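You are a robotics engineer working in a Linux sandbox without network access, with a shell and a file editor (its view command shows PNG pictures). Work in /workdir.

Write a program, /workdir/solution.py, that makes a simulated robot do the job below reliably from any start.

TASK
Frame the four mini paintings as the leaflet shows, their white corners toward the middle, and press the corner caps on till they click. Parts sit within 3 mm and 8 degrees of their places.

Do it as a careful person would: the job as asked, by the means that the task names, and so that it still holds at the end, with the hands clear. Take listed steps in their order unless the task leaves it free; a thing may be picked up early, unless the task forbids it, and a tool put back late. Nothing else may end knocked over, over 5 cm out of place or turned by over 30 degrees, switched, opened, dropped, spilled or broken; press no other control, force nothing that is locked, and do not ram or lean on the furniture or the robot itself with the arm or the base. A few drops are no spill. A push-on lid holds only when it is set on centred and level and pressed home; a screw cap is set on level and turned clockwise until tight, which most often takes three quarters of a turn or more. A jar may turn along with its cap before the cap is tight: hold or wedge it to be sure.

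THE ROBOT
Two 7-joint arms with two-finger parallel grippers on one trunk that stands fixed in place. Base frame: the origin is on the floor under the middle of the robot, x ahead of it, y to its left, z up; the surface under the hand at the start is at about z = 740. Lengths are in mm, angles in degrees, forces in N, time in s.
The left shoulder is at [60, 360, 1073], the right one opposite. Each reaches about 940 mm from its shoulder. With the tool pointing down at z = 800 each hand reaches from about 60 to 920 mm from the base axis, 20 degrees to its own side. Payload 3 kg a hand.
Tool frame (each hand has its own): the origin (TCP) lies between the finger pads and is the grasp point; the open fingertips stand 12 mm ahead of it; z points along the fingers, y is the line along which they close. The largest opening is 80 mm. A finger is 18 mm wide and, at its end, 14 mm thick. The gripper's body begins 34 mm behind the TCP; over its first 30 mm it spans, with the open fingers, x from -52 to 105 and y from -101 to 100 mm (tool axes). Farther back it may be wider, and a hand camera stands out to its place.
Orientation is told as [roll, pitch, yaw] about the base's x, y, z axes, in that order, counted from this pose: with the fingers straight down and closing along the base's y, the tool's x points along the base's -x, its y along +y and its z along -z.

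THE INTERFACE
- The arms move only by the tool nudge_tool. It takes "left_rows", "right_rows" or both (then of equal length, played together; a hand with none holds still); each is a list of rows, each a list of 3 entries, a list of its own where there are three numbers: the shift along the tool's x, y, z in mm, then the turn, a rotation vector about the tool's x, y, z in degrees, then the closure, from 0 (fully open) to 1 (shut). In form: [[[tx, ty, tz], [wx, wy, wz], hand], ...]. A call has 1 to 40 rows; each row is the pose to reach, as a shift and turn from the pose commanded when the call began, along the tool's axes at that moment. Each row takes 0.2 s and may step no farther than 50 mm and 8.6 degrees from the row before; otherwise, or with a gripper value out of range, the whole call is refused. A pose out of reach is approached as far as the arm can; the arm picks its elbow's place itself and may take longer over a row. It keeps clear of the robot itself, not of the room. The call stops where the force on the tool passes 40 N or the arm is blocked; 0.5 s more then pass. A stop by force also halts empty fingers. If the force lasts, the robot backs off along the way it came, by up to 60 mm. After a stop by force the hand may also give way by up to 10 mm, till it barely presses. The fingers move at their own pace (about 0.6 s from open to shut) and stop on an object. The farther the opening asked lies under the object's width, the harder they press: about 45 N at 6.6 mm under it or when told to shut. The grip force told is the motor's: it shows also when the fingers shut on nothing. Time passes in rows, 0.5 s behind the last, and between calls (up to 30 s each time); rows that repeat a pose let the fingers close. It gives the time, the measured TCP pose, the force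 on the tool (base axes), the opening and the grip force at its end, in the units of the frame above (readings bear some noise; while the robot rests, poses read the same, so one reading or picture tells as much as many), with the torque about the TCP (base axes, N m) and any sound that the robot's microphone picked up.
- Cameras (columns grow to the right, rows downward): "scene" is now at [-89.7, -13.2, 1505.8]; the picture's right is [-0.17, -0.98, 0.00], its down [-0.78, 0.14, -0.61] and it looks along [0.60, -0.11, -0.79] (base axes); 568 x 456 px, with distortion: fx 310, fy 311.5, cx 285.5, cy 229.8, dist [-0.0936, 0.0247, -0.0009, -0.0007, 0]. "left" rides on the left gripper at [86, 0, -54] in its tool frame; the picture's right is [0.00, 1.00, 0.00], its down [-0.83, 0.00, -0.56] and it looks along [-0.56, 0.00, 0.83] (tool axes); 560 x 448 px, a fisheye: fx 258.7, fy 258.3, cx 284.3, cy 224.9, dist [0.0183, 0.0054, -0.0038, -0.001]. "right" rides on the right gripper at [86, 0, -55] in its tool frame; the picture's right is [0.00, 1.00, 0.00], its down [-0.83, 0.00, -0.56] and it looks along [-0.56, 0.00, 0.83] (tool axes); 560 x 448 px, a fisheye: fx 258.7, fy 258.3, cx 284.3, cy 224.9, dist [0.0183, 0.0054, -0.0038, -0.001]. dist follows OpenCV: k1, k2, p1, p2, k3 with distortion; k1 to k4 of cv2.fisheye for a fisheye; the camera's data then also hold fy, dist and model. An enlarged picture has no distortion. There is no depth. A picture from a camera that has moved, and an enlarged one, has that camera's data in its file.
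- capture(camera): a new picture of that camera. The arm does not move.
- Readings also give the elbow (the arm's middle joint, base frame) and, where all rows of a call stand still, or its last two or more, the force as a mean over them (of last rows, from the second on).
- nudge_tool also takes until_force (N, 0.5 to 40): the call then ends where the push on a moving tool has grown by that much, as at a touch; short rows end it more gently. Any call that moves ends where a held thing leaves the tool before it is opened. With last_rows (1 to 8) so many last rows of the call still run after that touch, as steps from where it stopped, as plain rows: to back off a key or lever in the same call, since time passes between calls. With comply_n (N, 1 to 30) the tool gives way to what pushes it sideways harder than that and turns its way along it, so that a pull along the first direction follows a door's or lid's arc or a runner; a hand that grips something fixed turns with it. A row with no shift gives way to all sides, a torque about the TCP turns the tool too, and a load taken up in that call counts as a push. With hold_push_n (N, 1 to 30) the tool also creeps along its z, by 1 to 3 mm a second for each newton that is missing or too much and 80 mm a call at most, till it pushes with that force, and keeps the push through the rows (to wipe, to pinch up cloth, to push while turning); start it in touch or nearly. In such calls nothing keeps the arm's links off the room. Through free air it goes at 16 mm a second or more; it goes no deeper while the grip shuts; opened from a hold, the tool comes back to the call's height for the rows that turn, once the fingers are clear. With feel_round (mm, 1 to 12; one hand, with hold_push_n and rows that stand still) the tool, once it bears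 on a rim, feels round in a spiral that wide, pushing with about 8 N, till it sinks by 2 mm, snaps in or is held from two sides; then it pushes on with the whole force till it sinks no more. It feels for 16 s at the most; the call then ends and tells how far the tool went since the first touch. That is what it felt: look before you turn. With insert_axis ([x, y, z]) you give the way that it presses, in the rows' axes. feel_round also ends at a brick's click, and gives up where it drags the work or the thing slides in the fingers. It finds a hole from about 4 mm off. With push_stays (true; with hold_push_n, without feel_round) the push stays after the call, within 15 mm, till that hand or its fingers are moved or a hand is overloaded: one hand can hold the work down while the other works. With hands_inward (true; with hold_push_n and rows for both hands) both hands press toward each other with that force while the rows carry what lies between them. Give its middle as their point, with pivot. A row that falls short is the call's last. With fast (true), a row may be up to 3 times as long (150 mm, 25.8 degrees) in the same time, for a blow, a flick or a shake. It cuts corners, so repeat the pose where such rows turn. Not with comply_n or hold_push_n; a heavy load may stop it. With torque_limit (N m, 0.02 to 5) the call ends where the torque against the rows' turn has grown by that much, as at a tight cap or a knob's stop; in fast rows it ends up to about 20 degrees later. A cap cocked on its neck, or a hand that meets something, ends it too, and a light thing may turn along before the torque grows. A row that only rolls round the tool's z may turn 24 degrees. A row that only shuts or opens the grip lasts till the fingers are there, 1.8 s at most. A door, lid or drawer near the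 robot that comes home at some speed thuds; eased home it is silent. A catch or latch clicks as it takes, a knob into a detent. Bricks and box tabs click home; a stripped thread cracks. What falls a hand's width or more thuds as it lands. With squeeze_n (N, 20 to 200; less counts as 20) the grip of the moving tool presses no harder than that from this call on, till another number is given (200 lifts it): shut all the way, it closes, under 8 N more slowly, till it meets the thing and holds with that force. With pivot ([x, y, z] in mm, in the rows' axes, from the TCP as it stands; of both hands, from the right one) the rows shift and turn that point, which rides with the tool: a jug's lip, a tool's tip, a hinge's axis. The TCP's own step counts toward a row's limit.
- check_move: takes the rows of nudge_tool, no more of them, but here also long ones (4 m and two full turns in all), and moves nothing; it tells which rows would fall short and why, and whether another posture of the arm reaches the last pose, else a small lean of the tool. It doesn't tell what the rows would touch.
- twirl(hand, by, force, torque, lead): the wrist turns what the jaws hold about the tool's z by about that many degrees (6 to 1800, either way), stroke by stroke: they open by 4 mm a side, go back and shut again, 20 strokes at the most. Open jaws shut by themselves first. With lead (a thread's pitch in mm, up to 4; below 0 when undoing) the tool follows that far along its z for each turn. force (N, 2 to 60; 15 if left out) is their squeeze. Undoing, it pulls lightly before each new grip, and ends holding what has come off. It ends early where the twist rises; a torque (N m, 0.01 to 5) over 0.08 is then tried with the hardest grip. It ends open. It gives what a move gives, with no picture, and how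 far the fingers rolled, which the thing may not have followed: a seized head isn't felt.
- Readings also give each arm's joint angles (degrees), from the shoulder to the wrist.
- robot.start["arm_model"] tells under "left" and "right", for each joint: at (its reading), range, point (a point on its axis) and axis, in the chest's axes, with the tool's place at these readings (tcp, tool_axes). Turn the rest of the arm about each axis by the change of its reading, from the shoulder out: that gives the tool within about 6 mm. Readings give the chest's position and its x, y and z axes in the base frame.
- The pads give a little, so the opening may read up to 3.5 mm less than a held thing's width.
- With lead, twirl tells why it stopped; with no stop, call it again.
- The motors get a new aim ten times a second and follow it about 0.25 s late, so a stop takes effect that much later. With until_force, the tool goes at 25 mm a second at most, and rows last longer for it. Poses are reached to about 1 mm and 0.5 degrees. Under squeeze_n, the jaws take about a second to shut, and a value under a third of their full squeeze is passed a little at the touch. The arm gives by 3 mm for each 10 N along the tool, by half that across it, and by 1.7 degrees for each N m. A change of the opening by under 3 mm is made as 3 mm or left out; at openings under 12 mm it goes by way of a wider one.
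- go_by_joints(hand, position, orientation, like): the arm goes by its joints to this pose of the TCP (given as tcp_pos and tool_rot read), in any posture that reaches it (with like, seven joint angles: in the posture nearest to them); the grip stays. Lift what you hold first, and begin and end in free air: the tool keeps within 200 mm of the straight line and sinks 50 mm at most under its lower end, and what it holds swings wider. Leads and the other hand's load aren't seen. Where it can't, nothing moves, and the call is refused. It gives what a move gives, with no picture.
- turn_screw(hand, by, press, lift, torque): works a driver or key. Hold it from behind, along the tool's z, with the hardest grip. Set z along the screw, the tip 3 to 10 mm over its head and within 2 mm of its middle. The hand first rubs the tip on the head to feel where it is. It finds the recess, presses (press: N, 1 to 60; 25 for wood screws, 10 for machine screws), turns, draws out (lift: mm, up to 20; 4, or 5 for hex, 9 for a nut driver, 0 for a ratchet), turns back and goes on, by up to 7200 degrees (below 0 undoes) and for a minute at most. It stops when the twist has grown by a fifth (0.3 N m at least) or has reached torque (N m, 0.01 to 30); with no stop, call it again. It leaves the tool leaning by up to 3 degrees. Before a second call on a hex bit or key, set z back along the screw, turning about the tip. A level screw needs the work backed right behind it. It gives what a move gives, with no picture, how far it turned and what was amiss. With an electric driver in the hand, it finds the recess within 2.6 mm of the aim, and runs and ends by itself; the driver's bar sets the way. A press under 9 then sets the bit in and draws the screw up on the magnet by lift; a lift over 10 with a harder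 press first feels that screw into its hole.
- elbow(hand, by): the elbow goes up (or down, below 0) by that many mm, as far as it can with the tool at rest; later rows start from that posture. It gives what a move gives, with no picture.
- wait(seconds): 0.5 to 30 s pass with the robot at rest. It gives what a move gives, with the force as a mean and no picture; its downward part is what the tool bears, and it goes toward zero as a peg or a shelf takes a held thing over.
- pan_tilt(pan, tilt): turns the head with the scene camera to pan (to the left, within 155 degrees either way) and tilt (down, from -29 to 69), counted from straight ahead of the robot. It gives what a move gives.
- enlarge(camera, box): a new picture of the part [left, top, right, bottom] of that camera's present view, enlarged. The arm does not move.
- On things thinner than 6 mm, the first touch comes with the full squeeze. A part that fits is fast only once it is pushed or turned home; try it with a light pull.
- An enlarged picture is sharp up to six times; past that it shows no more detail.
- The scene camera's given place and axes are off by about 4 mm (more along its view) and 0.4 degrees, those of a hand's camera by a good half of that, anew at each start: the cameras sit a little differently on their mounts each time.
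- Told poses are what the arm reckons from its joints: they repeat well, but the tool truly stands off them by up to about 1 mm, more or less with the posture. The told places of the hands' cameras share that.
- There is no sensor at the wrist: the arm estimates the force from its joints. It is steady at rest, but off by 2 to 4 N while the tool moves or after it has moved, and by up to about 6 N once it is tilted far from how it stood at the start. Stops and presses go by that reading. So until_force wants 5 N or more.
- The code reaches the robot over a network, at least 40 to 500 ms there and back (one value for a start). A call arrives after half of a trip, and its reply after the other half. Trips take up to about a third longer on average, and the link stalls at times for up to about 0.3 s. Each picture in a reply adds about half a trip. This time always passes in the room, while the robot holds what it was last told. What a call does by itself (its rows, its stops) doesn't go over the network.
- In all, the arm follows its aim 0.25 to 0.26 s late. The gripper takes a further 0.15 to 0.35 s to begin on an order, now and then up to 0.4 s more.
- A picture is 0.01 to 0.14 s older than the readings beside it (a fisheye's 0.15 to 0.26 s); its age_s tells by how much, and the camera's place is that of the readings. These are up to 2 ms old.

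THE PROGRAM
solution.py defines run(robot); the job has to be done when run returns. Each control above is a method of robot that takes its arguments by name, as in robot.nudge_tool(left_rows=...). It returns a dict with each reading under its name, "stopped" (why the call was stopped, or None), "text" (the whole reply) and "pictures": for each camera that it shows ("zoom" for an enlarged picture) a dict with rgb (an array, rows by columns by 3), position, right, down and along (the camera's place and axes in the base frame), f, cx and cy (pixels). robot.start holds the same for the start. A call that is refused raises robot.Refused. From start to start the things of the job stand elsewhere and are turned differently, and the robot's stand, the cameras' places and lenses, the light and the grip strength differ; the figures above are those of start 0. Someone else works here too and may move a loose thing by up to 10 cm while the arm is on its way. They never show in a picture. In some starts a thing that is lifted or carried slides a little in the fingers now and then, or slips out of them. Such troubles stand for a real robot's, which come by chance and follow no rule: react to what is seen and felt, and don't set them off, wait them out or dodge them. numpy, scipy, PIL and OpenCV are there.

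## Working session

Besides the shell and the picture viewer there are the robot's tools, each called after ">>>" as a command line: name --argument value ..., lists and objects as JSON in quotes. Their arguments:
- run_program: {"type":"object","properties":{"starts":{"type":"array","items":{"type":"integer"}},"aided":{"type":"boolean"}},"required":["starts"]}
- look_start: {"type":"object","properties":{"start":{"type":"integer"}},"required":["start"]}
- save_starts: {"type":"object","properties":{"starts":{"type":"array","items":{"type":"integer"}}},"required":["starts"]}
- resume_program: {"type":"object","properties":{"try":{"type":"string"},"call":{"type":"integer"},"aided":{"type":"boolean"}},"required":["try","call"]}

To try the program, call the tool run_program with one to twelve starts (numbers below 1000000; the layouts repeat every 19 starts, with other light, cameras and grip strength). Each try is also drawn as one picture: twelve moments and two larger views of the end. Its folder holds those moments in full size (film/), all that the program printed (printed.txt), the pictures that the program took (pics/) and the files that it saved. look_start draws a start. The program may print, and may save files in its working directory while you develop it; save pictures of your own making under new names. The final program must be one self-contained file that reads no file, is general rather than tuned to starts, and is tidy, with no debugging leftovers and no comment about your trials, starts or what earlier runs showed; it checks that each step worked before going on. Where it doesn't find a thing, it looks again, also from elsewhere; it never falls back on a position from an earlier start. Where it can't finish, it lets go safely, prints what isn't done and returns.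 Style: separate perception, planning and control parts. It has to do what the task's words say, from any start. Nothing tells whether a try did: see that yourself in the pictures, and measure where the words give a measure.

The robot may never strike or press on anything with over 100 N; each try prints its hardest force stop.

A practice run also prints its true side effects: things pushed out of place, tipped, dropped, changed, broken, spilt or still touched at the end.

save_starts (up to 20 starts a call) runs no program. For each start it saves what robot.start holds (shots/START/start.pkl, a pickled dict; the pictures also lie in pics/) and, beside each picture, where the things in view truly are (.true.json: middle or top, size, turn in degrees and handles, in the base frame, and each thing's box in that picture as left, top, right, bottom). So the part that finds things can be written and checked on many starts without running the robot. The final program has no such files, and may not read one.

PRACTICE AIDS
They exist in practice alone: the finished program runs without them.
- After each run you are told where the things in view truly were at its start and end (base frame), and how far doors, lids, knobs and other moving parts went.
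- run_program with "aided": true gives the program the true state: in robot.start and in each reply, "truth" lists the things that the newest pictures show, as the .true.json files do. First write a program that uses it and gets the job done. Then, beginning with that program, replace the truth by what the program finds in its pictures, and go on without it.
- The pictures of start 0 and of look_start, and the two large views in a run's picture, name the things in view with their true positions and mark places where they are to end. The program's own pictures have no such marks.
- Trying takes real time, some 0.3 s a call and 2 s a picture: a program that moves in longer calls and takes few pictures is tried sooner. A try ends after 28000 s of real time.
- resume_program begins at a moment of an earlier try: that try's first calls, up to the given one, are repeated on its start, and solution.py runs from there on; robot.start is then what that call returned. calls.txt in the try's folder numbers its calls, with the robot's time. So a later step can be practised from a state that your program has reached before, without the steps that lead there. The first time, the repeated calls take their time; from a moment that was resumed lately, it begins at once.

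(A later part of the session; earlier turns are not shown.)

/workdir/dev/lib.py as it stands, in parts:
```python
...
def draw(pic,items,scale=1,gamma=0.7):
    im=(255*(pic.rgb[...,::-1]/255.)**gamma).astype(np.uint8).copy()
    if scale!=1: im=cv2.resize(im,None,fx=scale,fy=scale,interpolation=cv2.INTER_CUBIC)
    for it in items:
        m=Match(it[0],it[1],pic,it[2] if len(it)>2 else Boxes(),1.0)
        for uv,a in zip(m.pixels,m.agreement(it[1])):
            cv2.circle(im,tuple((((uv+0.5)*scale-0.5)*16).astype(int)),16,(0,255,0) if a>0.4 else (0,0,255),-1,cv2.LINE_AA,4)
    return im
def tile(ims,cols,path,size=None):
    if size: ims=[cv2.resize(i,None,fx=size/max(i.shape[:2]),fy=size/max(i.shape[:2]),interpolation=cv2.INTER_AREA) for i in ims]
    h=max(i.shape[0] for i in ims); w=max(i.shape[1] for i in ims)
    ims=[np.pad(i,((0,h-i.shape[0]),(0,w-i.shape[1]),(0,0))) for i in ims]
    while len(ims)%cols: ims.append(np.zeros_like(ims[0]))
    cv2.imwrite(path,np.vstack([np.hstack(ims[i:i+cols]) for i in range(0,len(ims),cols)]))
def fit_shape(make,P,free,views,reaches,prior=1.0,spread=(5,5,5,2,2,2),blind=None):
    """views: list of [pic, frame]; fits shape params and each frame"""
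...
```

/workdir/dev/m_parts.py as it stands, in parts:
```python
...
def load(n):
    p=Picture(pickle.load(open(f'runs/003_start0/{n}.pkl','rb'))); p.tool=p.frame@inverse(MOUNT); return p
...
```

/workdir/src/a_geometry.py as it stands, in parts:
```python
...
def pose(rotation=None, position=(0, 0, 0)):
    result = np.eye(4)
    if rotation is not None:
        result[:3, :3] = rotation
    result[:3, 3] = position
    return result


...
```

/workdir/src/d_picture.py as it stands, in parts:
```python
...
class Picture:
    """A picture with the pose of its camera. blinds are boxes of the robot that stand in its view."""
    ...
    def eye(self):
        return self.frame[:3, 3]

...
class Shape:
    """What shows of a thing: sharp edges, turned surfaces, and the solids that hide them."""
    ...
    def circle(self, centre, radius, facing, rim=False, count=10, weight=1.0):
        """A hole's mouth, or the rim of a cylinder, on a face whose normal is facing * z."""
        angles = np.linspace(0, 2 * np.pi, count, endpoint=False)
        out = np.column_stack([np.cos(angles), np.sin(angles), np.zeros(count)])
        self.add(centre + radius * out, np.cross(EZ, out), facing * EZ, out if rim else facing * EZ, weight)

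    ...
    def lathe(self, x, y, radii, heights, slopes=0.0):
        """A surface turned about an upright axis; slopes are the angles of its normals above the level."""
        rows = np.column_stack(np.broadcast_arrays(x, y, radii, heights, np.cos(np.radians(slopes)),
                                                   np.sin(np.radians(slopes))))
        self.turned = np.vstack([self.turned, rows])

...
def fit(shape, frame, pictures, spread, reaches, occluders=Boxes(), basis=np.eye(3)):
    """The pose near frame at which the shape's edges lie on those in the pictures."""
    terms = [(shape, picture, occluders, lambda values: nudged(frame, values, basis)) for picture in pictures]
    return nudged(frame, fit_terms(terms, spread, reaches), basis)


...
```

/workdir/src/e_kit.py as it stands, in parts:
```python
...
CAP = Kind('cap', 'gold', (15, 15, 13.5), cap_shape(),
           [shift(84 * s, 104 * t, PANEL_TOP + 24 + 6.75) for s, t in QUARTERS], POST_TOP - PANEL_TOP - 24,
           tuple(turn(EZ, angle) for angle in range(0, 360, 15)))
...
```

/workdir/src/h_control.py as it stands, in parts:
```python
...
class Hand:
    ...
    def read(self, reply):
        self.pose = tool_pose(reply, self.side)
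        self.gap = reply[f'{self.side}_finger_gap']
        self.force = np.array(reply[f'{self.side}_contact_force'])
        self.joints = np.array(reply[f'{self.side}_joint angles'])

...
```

View /workdir/start0/pics/000_scene.png

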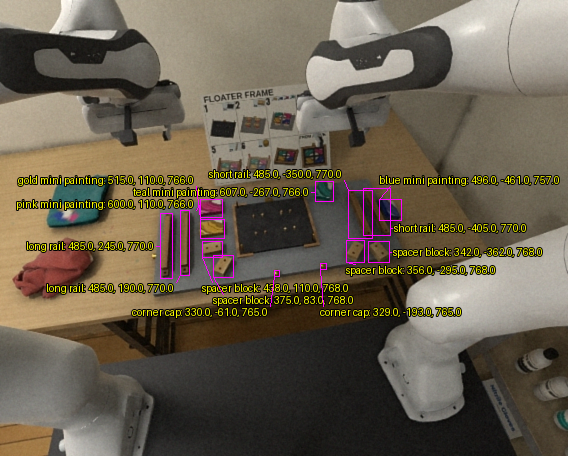

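```bash
cd /workdir; cat > dev/odd.py <<'E'
import re,numpy as np
MAT={0:(485,-80),1:(485,70),2:(435,20),3:(485,-80),4:(435,-30),5:(585,70),6:(685,-30),7:(485,20),8:(435,70),9:(435,70),10:(485,-30),11:(485,70),12:(435,-30),13:(535,120),14:(435,120),15:(485,120),16:(535,20),17:(435,70),18:(685,-30)}
s=None
for l in open('all_truth.txt'):
    if l.startswith('START'):
        s=int(l.split()[1]); print(); print(s,MAT[s],end=': ')
        continue
    m=re.match(r'\s+(.*?) \[(.*?)\] \[(.*?)\] (\S+) (\S+)',l)
    if not m: continue
    c=np.array(eval(m[2]))-(MAT[s][0]+15,MAT[s][1],758); t=int(m[5])
    n=m[1].replace(' mini painting','P').replace('corner ','').replace(' block','').replace(' rail','R')
    if t>1 or c[2]<0: print(f"{n}({c[0]:.0f},{c[1]:.0f},{c[2]:.0f})y{float(m[4]):.0f}t{t}",end=' ')
E
python3 dev/odd.py; ls /tmp/s*.pkl | wc -l
```

```text
0 (485, -80): blueP(-4,-381,-1)y179t24 cap(-43,367,-11)y-4t88 cap(153,-69,-11)y-91t88 
1 (485, 70): longR(-107,370,10)y-33t14 shortR(9,-391,-9)y-11t90 
2 (435, 20): cap(-196,-48,-11)y-9t180 shortR(31,-375,7)y157t21 spacer(-186,142,5)y115t33 
3 (485, -80): cap(-195,-236,-11)y65t180 cap(188,72,-11)y-78t88 longR(-94,381,-6)y174t0 spacer(-183,209,6)y-60t35 
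4 (435, -30): cap(164,-108,-11)y153t180 
5 (585, 70): cap(-184,-132,-11)y-23t0 longR(-17,374,8)y21t17 shortR(83,-392,-9)y-176t90 tealP(-74,-377,3)y54t18 
6 (685, -30): cap(-186,94,-11)y148t0 cap(-182,-25,-11)y-89t90 shortR(-86,-377,8)y-44t14 
7 (485, 20): cap(-186,-243,-11)y92t88 shortR(-78,-385,-9)y10t90 
8 (435, 70): cap(153,101,-11)y88t87 longR(59,377,9)y-40t11 shortR(-32,-376,-9)y-178t90 
9 (435, 70): cap(157,55,-11)y-100t0 spacer(-183,233,7)y-50t33 spacer(-68,-383,-1)y-11t35 
10 (485, -30): cap(-183,65,-11)y-88t87 longR(0,386,-9)y176t90 shortR(74,-371,9)y-41t16 spacer(-203,263,-2)y94t90 spacer(-90,-372,4)y-97t30 
11 (485, 70): shortR(-24,-380,6)y-153t18 spacer(-191,103,1)y84t47 spacer(-92,368,7)y134t33 
12 (435, -30): spacer(-184,142,6)y-2t37 
13 (535, 120): cap(-194,180,-11)y-130t180 shortR(-12,-389,-9)y-5t90 
14 (435, 120): cap(-195,-9,-11)y-10t180 cap(-194,-199,-11)y-86t180 cap(164,24,-11)y67t180 shortR(60,-370,9)y-146t19 tealP(-99,-378,2)y-167t22 
15 (485, 120): longR(27,367,10)y-23t18 spacer(-201,252,-2)y-98t90 
16 (535, 20): cap(-195,-9,-11)y101t180 cap(-185,-79,-11)y143t0 shortR(8,-392,-9)y1t90 
17 (435, 70): cap(155,41,-11)y95t0 
18 (685, -30): cap(-182,-78,-11)y99t87 cap(-182,-37,-11)y82t87 spacer(-185,278,5)y111t36 19
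```

```bash
cd /workdir; ls runs/006_start17 runs/006_start4 | head -150 | tr '\n' ' '; grep -v "^   " runs/006_start17/log.txt | grep -A12 "PART 1[3-6]" | cut -c1-200 | head -60; cat dev/mont.py
```

```text
runs/006_start17: calls.txt d_10a.jpg d_10b0.jpg d_10b1.jpg d_10c.jpg d_11a.jpg d_11b0.jpg d_11b1.jpg d_11c.jpg d_12a.jpg d_12b0.jpg d_12b1.jpg d_12c.jpg d_13a.jpg d_13b0.jpg d_13b1.jpg d_13c.jpg d_14a.jpg d_14b0.jpg d_14b1.jpg d_14c.jpg d_1a.jpg d_1b0.jpg d_1b1.jpg d_1c.jpg d_2a.jpg d_2b0.jpg d_2b1.jpg d_2c.jpg d_5a.jpg d_5b0.jpg d_5b1.jpg d_5c.jpg d_7a.jpg d_7b0.jpg d_7b1.jpg d_7c.jpg d_8a.jpg d_8b0.jpg d_8b1.jpg d_8c.jpg film film.png log.txt pics printed.txt solution.py  runs/006_start4: calls.txt d_10a.jpg d_10b0.jpg d_10b1.jpg d_10c.jpg d_11a.jpg d_11b0.jpg d_11b1.jpg d_11c.jpg d_12a.jpg d_12b0.jpg d_12b1.jpg d_12c.jpg d_13a.jpg d_13b0.jpg d_13b1.jpg d_13c.jpg d_14a.jpg d_14b0.jpg d_14b1.jpg d_14c.jpg d_15a.jpg d_15b0.jpg d_15b1.jpg d_15c.jpg d_1a.jpg d_1b0.jpg d_1b1.jpg d_1c.jpg d_3a.jpg d_3b0.jpg d_3b1.jpg d_3c.jpg d_5a.jpg d_5b0.jpg d_5b1.jpg d_5c.jpg d_6a.jpg d_6b0.jpg d_6b1.jpg d_6c.jpg d_7a.jpg d_7b0.jpg d_7b1.jpg d_7c.jpg d_8a.jpg d_8b0.jpg d_8b1.jpg d_8c.jpg film film.png log.txt pics printed.txt solution.py PART 13 cap left [325. 203. 765.] w 15 [[35.0, 11.0, 1.0, 169.0, 17.0, -0.0, -67.0], [22.0, 22.0, -0.0, 135.0, -1.0, 23.0, 22.0]]
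seen [-0.04  0.34 -0.45] (np.float64(0.8310322568070666), np.float64(53.0))
held [-1.08 -0.07 -0.45] [-0.02 -0.59 -0.  ] (np.float64(0.5989556059591048), np.float64(56.0)) board [ 0.01 -0.57 -0.66] [-0.09 -0.   -0.14] (np.float64(0.7448101897337469), np.float64(152.0))
SEAT cap off 0 [ 0.07 -1.02  4.82]
PRESS 12 [ 0.58 -0.81  4.82]
PRESS 20 [ 0.18 -0.87  4.72]
PRESS 30 [ 0.03 -1.63  4.53]
AFTER [-1.38 -1.48  3.62] (np.float64(0.17773393410487806), np.float64(53.0))
PART 14 cap right [326. -52. 765.] w 15 [[49.0, 18.0, 0.0, 153.0, 0.0, 9.0, -105.0], [34.0, 29.0, 0.0, 121.0, 0.0, 29.0, -11.0]]
seen [ 1.78  0.02 -0.12] (np.float64(0.10275331180353456), np.float64(54.0))
held [2.85 0.07 0.64] [-0.04  0.1  -0.  ] (np.float64(0.11516430800041583), np.float64(60.0)) board [ 1.17 -0.2   0.65] [-0.02 -0.05  0.08] (np.float64(0.20868359594154165), np.float64(124.0))
SEAT cap off 0 [ 0.03 -0.35 -3.17]
PRESS 12 [  0.63  -0.02 -13.08]
PRESS 20 [  0.78   0.13 -12.98]
PRESS 30 [  1.5   -0.25 -13.48]
AFTER [  1.5   -0.25 -13.48] (np.float64(0.0), np.float64(0.0))
no grasp cap
import sys,cv2,numpy as np
out,cols,size=sys.argv[1],int(sys.argv[2]),int(sys.argv[3])
ims=[]
for f in sys.argv[4:]:
    im=cv2.imread(f); s=size/max(im.shape[:2]); im=cv2.resize(im,None,fx=s,fy=s,interpolation=cv2.INTER_CUBIC if s>1 else cv2.INTER_AREA)
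    im=(255*(im/255.)**0.7).astype(np.uint8)
    c=np.zeros((size,size,3),np.uint8); c[:im.shape[0],:im.shape[1]]=im[:size,:size]
    cv2.putText(c,'/'.join(f.split('/')[-1:]),(4,14),0,0.5,(0,255,255),1); ims.append(c)
while len(ims)%cols: ims.append(np.zeros_like(ims[0]))
cv2.imwrite(out,np.vstack([np.hstack(ims[i:i+cols]) for i in range(0,len(ims),cols)]))
```

```bash
cd /workdir; python3 dev/mont.py v/c1.png 4 380 runs/006_start17/d_13a.jpg runs/006_start17/d_13b1.jpg runs/006_start17/d_13c.jpg runs/006_start4/d_13a.jpg runs/006_start4/d_13b1.jpg runs/006_start4/d_13b0.jpg runs/006_start4/d_14b1.jpg runs/006_start4/d_14c.jpg; grep -v "^   " runs/006_start4/log.txt | grep -A9 "PART 1[3-6]" | cut -c1-200 | head -40
```

```text
PART 13 cap left [306.  28. 765.] w 15 [[53.0, 19.0, -0.0, 152.0, -0.0, 10.0, -105.0], [31.0, 27.0, -0.0, 126.0, -0.0, 27.0, 16.0]]
seen [-0.42 -0.35 -0.21] (np.float64(0.8719385771087853), np.float64(54.0))
held [-0.45 -0.04  0.24] [0.05 0.17 0.  ] (np.float64(0.6799088126043609), np.float64(56.0)) board [ 0.6  -0.04  2.47] [ 0.04  0.14 -0.09] (np.float64(0.7657480492351157), np.float64(178.0))
SEAT cap off 0.7 [-0.06  0.03  2.63]
PRESS 12 [ 0.27 -0.28  1.33]
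PRESS 20 [ 0.32 -0.02  0.13]
PRESS 30 [ 0.46 -0.11  0.03]
AFTER [0.53 0.05 0.4 ] (np.float64(0.8579869700651197), np.float64(34.0))
PART 14 cap right [ 312. -140.  765.] w 15 [[41.0, 13.0, -0.0, 165.0, -0.0, 2.0, 15.0], [25.0, 24.0, 0.0, 132.0, 1.0, 24.0, -110.0]]
seen [-0.02 -0.06 -0.42] (np.float64(0.8380014043980325), np.float64(54.0))
held [-0.51 -0.05 -0.12] [ 0.12 -0.14 -0.  ] (np.float64(0.5728518147560214), np.float64(62.0)) board [0.73 0.02 1.75] [-0.22 -0.2   0.14] (np.float64(0.6572355842317235), np.float64(234.0))
SEAT cap off 0.7 [-0.43  0.19  3.23]
PRESS 12 [-0.12  0.1   2.23]
PRESS 20 [-0.12 -0.2   0.83]
PRESS 30 [ 0.08 -0.2   0.73]
AFTER [ 0.   -0.02  1.31] (np.float64(0.8341208093416175), np.float64(40.0))
PART 15 cap left [295. 102. 765.] w 15 [[48.0, 14.0, -0.0, 163.0, -0.0, 3.0, 30.0], [43.0, 13.0, 0.0, 152.0, 0.0, 15.0, -107.0]]
seen [ 0.48  0.15 -0.29] (np.float64(0.8615307161974977), np.float64(54.0))
held [-0.74 -0.02 -0.11] [-0.08  0.    0.  ] (np.float64(0.6435598293288476), np.float64(58.0)) board [ 0.11 -0.77  0.98] [-0.21 -0.15  0.01] (np.float64(0.7497791034712015), np.float64(117.0))
SEAT cap off 0.7 [ 0.61 -0.23 11.39]
SEAT2 cap [ 0.52 -4.34 11.49]
SEAT3 cap [ 0.41 -4.55 11.59]
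PRESS 12 [ 0.21 -4.65 11.59]
PRESS 20 [ 0.11 -4.65 11.59]
PRESS 30 [-0.31 -5.49 11.39]
AFTER [ 0.26 -6.6  12.96] (np.float64(0.7313104772219369), np.float64(54.0))
```

View /workdir/v/c1.png

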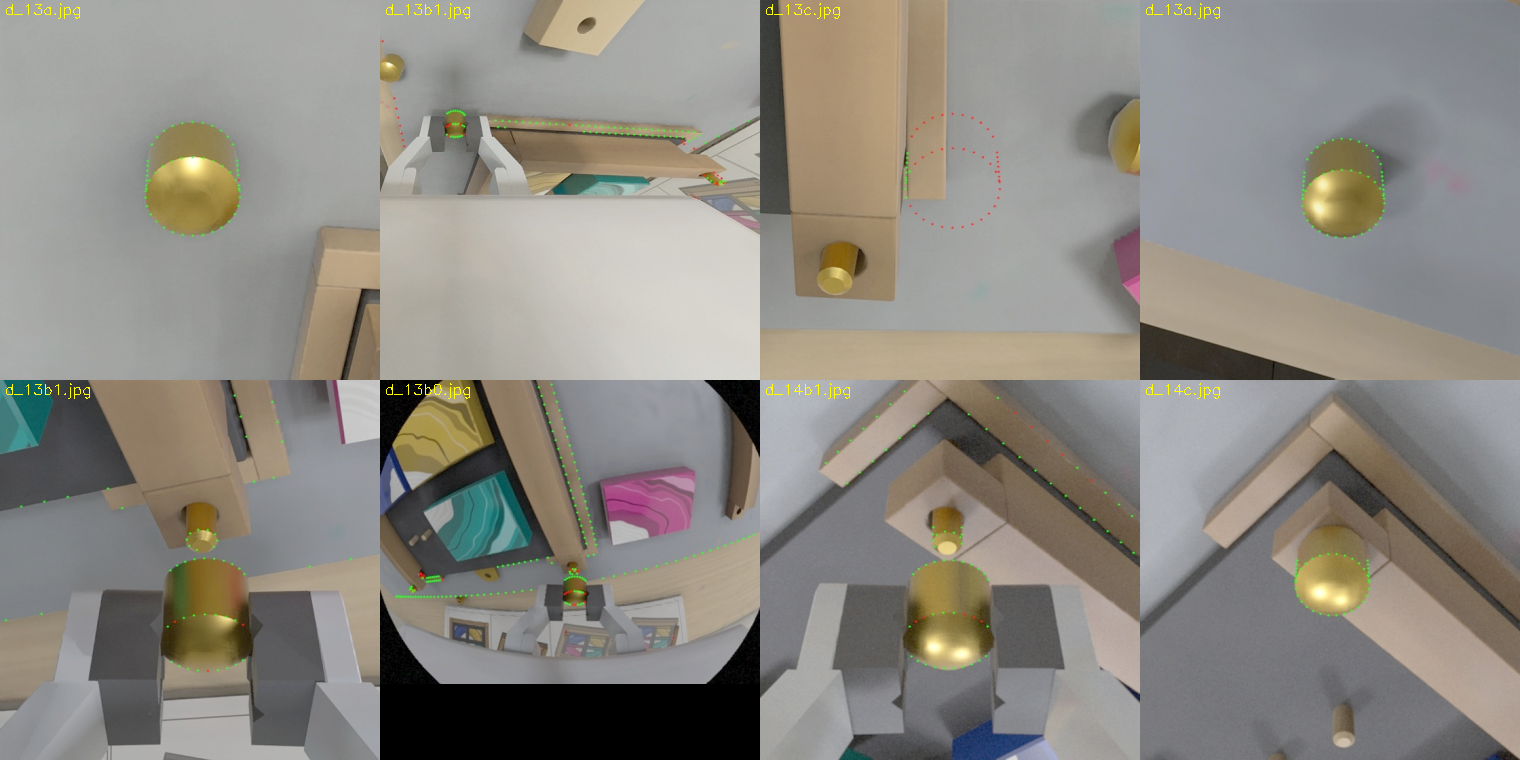

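```bash
cd /workdir; ls runs/007_start1/pics | head; grep -h -o "\[.*heard[^]]*\]" runs/006_start*/log.txt | sed 's/.*\(.heard[^]]*\)\]/\1/' | cut -c1-160| sort | uniq -c | sort -rn | head; grep -h "feel_round" runs/006_start*/log.txt | sed 's/.*feel_round.: 3} //' | cut -c1-330 | sort | uniq -c | sort -rn | head -8; python3 - <<'E'
import pickle
s=pickle.load(open('shots/0/start.pkl','rb'))
print(s.keys())
for k in ('left','right'): print(s['arm_model'][k]['range'], s['arm_model'][k]['axis'])
print({k:v for k,v in s['pictures']['left'].items() if k!='rgb'})
E
```

```text
000_left.json
000_left.png
000_right.json
000_right.png
000_scene.json
000_scene.png
      2 'heard: snap', 'stops so far: 1, the hardest at 45 N', 'stopped in row 3 (left hand): it sank and bears again, or is held from two sides; the commanded pose is 
      1 'heard: snap', 'stops so far: 3, the hardest at 59 N', "stopped in row 4 (right hand): the force on the tool changed by as much as was asked; the commanded pose
      1 'heard: snap', 'stops so far: 3, the hardest at 59 N', "stopped in row 4 (left hand): the force on the tool changed by as much as was asked; the commanded pose 
      1 'heard: snap', 'stops so far: 1, the hardest at 45 N', 'stopped in row 3 (right hand): it sank and bears again, or is held from two sides; the commanded pose is
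      1 'heard: snap', 'hardest press of base, trunk or arm so far: 48 N', 'stops so far: 4, the hardest at 40 N', 'stopped in row 3 (right hand): it sank and bears aga
      1 'heard: snap', 'hardest press of base, trunk or arm so far: 48 N', 'stops so far: 4, the hardest at 40 N', 'stopped in row 3 (left hand): it sank and bears agai
      1 stopped in row 3 (right hand): the force on the tool passed its limit at 40 N (the readings are from after the stop); the commanded pose is now the measured one ['the right tool went since the first touch: [-2.3, 3.6, 0.1]', 'stops so far: 2, the hardest at 40 N', 'stopped in row 3 (right hand): the force on the tool passed its 
      1 stopped in row 3 (right hand): it sank and bears again, or is held from two sides; the commanded pose is now the measured one ['the right tool went since the first touch: [2.2, 0.5, -7.7]', 'heard: snap', 'stops so far: 1, the hardest at 45 N', 'stopped in row 3 (right hand): it sank and bears again, or is held from two sides; t
      1 stopped in row 3 (right hand): it sank and bears again, or is held from two sides; the commanded pose is now the measured one ['the right tool went since the first touch: [1.6, 1.2, -7.6]', 'heard: snap', 'hardest press of base, trunk or arm so far: 48 N', 'stops so far: 4, the hardest at 40 N', 'stopped in row 3 (right hand): i
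      1 stopped in row 3 (right hand): it sank and bears again, or is held from two sides; the commanded pose is now the measured one ['the right tool went since the first touch: [1.2, -0.9, -16.2]', 'hardest press of base, trunk or arm so far: 41 N', 'stops so far: 3, the hardest at 40 N', 'stopped in row 3 (right hand): it sank and be
      1 stopped in row 3 (right hand): it sank and bears again, or is held from two sides; the commanded pose is now the measured one ['the right tool went since the first touch: [-1.9, -1.4, -0.3]', 'stops so far: 1, the hardest at 45 N', 'stopped in row 3 (right hand): it sank and bears again, or is held from two sides; the commanded 
      1 stopped in row 3 (right hand): it sank and bears again, or is held from two sides; the commanded pose is now the measured one ['the right tool went since the first touch: [-0.7, -0.2, -13.1]', 'stops so far: 3, the hardest at 59 N', 'stopped in row 3 (right hand): it sank and bears again, or is held from two sides; the commanded
      1 stopped in row 3 (right hand): it sank and bears again, or is held from two sides; the commanded pose is now the measured one ['the right tool went since the first touch: [-0.6, -1.2, 0.0]', 'stopped in row 3 (right hand): it sank and bears again, or is held from two sides; the commanded pose is now the measured one']
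      1 stopped in row 3 (right hand): it sank and bears again, or is held from two sides; the commanded pose is now the measured one ['the right tool went since the first touch: [-0.5, -1.4, 0.0]', 'stops so far: 3, the hardest at 59 N', 'stopped in row 3 (right hand): it sank and bears again, or is held from two sides; the commanded p
dict_keys(['stopped', 'text', 'clock', 'left_tcp_pos', 'left_tool_rot', 'left_contact_force', 'left_ft_torque', 'left_finger_gap', 'left_finger_force', 'left_joint angles', 'left_elbow', 'right_tcp_pos', 'right_tool_rot', 'right_contact_force', 'right_ft_torque', 'right_finger_gap', 'right_finger_force', 'right_joint angles', 'right_elbow', 'chest position', 'chest axes', 'head pan, tilt', 'pictures', 'arm_model'])
[[-164.0, 164.0], [-99.0, 99.0], [-164.0, 164.0], [6.0, 174.0], [-164.0, 164.0], [-33.0, 179.0], [-209.0, 119.0]] [[0.0, 0.0, -1.0], [0.2073, 0.9783, 0.0], [0.1437, -0.0305, -0.9891], [0.3177, 0.9481, 0.017], [-0.8545, 0.2785, 0.4385], [0.3099, 0.9508, 0.0002], [0.0, -0.0002, 1.0]]
[[-164.0, 164.0], [-99.0, 99.0], [-164.0, 164.0], [6.0, 174.0], [-164.0, 164.0], [-33.0, 179.0], [-209.0, 119.0]] [[0.0, 0.0, 1.0], [-0.1478, 0.989, 0.0], [-0.3419, -0.0511, 0.9384], [-0.2603, 0.9646, -0.0423], [0.8471, 0.2071, -0.4895], [-0.2371, 0.9715, 0.0008], [-0.0009, 0.0006, -1.0]]
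{'position': array([ 450.6,  196.8, 1152.1]), 'right': array([-1.2e-03,  1.0e+00, -5.0e-04]), 'down': array([0.827 , 0.0013, 0.5621]), 'along': array([ 5.621e-01,  3.000e-04, -8.270e-01]), 'f': 258.7, 'cx': 284.3, 'cy': 224.9, 'fy': 258.3, 'dist': array([ 0.0183,  0.0054, -0.0038, -0.001 ]), 'model': 'fisheye', 'age_s': 0.225}
```

```bash
cd /workdir; cat > dev/m_post.py <<'E'
exec(open('/workdir/dev/lib.py').read())
exec(open('/workdir/src/e_kit.py').read())
import os
for d in ('006_start4','006_start36','006_start23'):
    fs=sorted(glob.glob(f'runs/{d}/pics/*.json')); print(d,len(fs),[os.path.basename(f) for f in fs[-14:]])
print(open(fs[-1]).read()[:700])
E
python3 dev/m_post.py
```

```text
006_start4 61 ['267_zoom.json', '278_zoom.json', '282_zoom.json', '292_left.json', '293_zoom.json', '306_zoom.json', '310_zoom.json', '315_right.json', '316_zoom.json', '330_zoom.json', '333_zoom.json', '339_left.json', '340_zoom.json', '356_zoom.json']
006_start36 52 ['192_zoom.json', '203_zoom.json', '205_zoom.json', '212_right.json', '213_zoom.json', '226_zoom.json', '229_zoom.json', '237_left.json', '238_zoom.json', '253_zoom.json', '257_zoom.json', '264_right.json', '265_zoom.json', '280_zoom.json']
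006_start23 56 ['214_zoom.json', '227_zoom.json', '230_zoom.json', '236_left.json', '237_zoom.json', '252_zoom.json', '255_zoom.json', '261_right.json', '262_zoom.json', '277_zoom.json', '280_zoom.json', '290_left.json', '291_zoom.json', '305_zoom.json']
{"position": [440.4, 117.8, 931.8], "right": [0.5026, -0.8644, 0.0082], "down": [-0.7176, -0.412, 0.5616], "along": [-0.4821, -0.2881, -0.8274], "f": 1270.7, "cx": 249.8, "cy": 331.7, "age_s": 0.165}
```

```bash
cd /workdir; grep -n "hardest press" runs/006_start*/log.txt | awk -F: '!s[$1]++' | cut -c1-420; cat > dev/m_post.py <<'E'
exec(open('/workdir/dev/lib.py').read())
exec(open('/workdir/src/e_kit.py').read())
def load(f):
    j=json.load(open(f+'.json')); j['rgb']=cv2.imread(f+'.png')[...,::-1]; return j
ims=[]
for f in ('006_start4/pics/293_zoom','006_start4/pics/316_zoom','006_start4/pics/340_zoom','006_start23/pics/262_zoom','006_start23/pics/291_zoom','006_start36/pics/265_zoom'):
    p=Picture(load('runs/'+f)); print(p.size,p.focal); ims.append(draw(p,[]))
tile(ims,3,'v/p1.png',520)
E
python3 dev/m_post.py
```

```text
runs/006_start36/log.txt:133:   r 173.1 n 11 aim [ 388.3 -259.8  990.4] err [ 16.8 100.7  -8.8] 0.8 F [-1.6, -0.8, -0.9] gap 79.5 0.0  stopped in row 10 (right hand): the arm was blocked (upper arm on something outside); the commanded pose is now the measured one ['the right upper arm leant on something, up to 47 N', 'hardest press of base, trunk or arm so far: 41 N', 'stops so far: 3, the hardest at 40 N', 'stopped 
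[560 560] [924.1 924.1]
[560 560] [860.6 860.6]
[560 560] [937.8 937.8]
[560 560] [871.1 871.1]
[560 560] [948.8 948.8]
[560 560] [829.2 829.2]
```

View /workdir/v/p1.png

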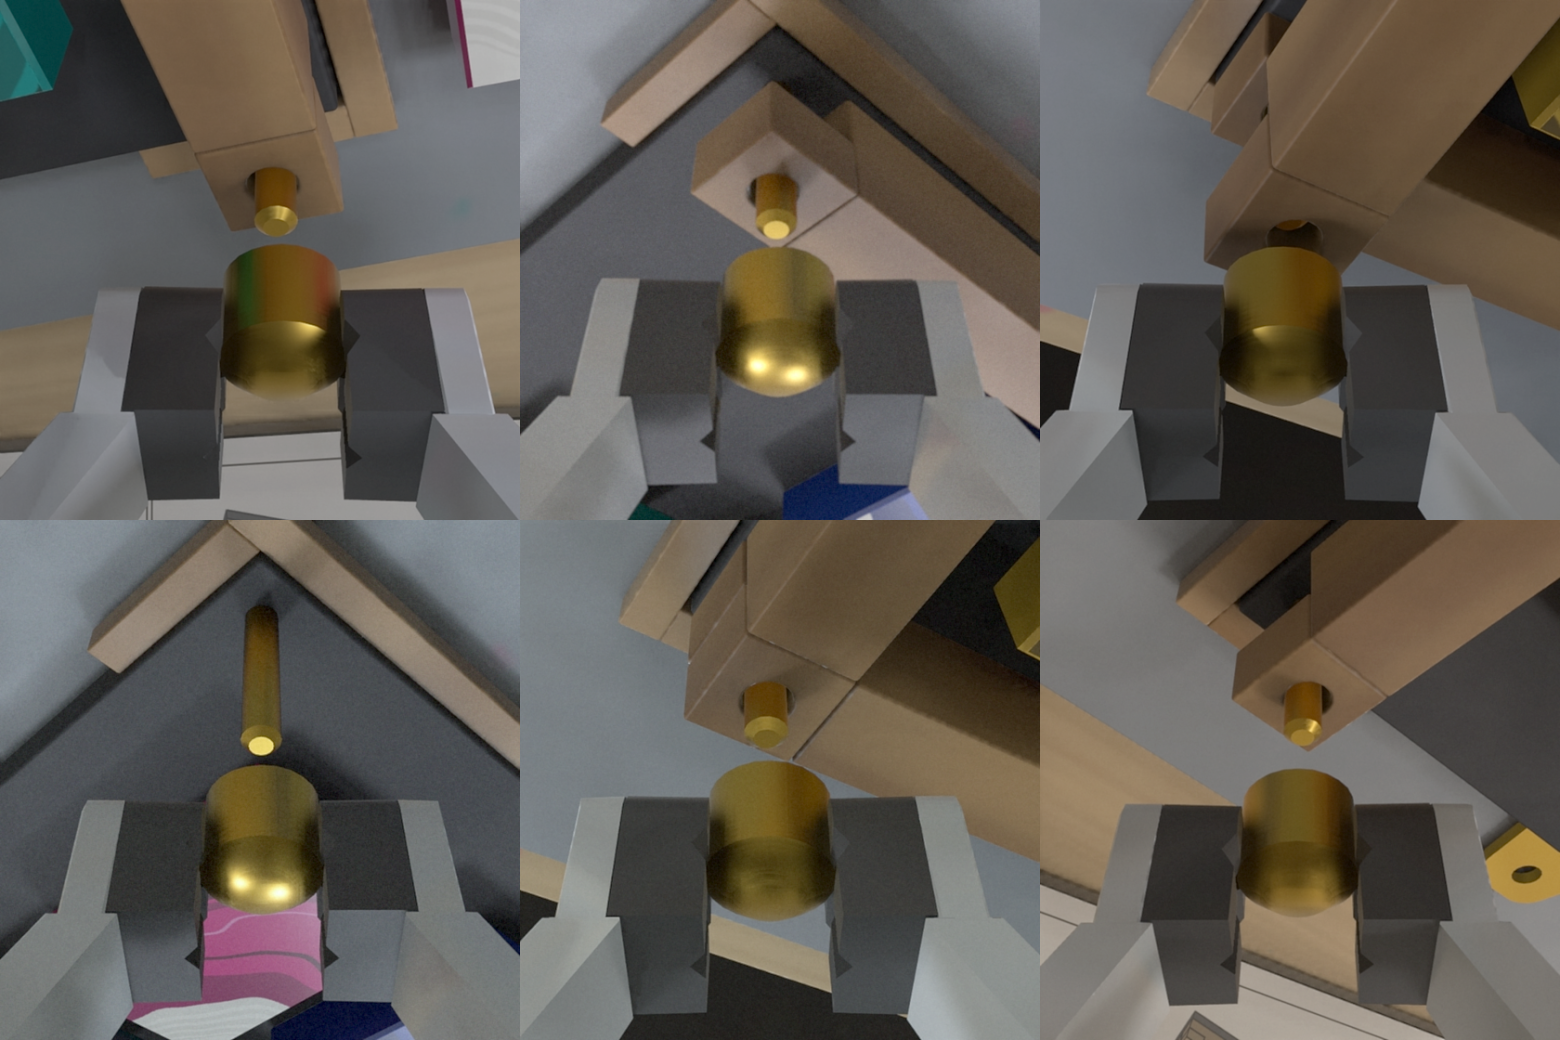

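```bash
cd /workdir; cat > dev/m_post.py <<'E'
exec(open('/workdir/dev/lib.py').read())
exec(open('/workdir/src/e_kit.py').read())
def load(f):
    j=json.load(open(f+'.json')); j['rgb']=cv2.imread(f+'.png')[...,::-1]; return j
def at(p,uv,z):
    d=p.frame[:3,:3]@np.array([*((np.array(uv)*560/520-p.centre)/p.focal),1]); return p.eye+d*(z-p.eye[2])/d[2]
F=[('006_start4/pics/293_zoom',(276,225),(282,345)),('006_start4/pics/316_zoom',(256,229),(258,345)),('006_start23/pics/262_zoom',(261,225),(262,352)),('006_start23/pics/291_zoom',(247,238),(250,352)),('006_start36/pics/265_zoom',(263,217),(259,352))]
pics=[Picture(load('runs/'+f[0])) for f in F]
def post(P):
    s=Shape(); s.lathe(0,0,3.0,np.linspace(-7,-2.2,8)); s.circle((0,0,-P['h']),3.0,1,rim=True,count=20); s.circle((0,0,0),P['r'],1,count=16); return s
views=[[p,pose(None,at(p,f[1],799))] for p,f in zip(pics,F)]
P=fit_shape(post,dict(h=1.4,r=1.7),['h','r'],views,(.8,.6,.4,.3,.3,.3),spread=(2,2,1,.01,.01,.01))
print([v[1][2,3].round(2) for v in views])
def cap(P):
    s=Shape(); s.circle((0,0,-6.75),7.5,-1,rim=True,count=28); s.circle((0,0,P['s']),7.5,1,rim=True,count=28); s.lathe(0,0,7.5,np.linspace(-5.8,3.4,7))
    R=(7.5**2+P['d']**2)/(2*P['d']); r=np.array([2.5,3.5,4.5,5.5,6.5]); s.lathe(0,0,r,P['s']+P['d']-R+np.sqrt(R*R-r*r),np.degrees(np.arccos(r/R))); return s
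v2=[[p,pose(None,at(p,np.array(f[2])+(0,15),758+39.75+22+4.35)-(0,0,4.35))] for p,f in zip(pics,F)]
for v in v2: v[1]=fit(CAP.shape,v[1],[v[0]],(3,3,3,.1,.1,.1),(2,1,.5))
P2=fit_shape(cap,dict(s=4.35,d=2.4),['s','d'],v2,(1,.6,.4,.3,.3,.3),spread=(2,2,2,.3,.3,.01))
tile([draw(v[0],[(post(P),v[1]),(cap(P2),w[1])],2)[300:950,360:800] for v,w in zip(views,v2)],5,'v/p1.png',480)
E
python3 dev/m_post.py
```

```text
{'h': (1.22, 0.06), 'r': (1.75, 0.03)}
[np.float64(798.65), np.float64(798.71), np.float64(797.45), np.float64(798.39), np.float64(799.11)]
{'s': (4.34, 0.07), 'd': (2.4, 10.0)}
```

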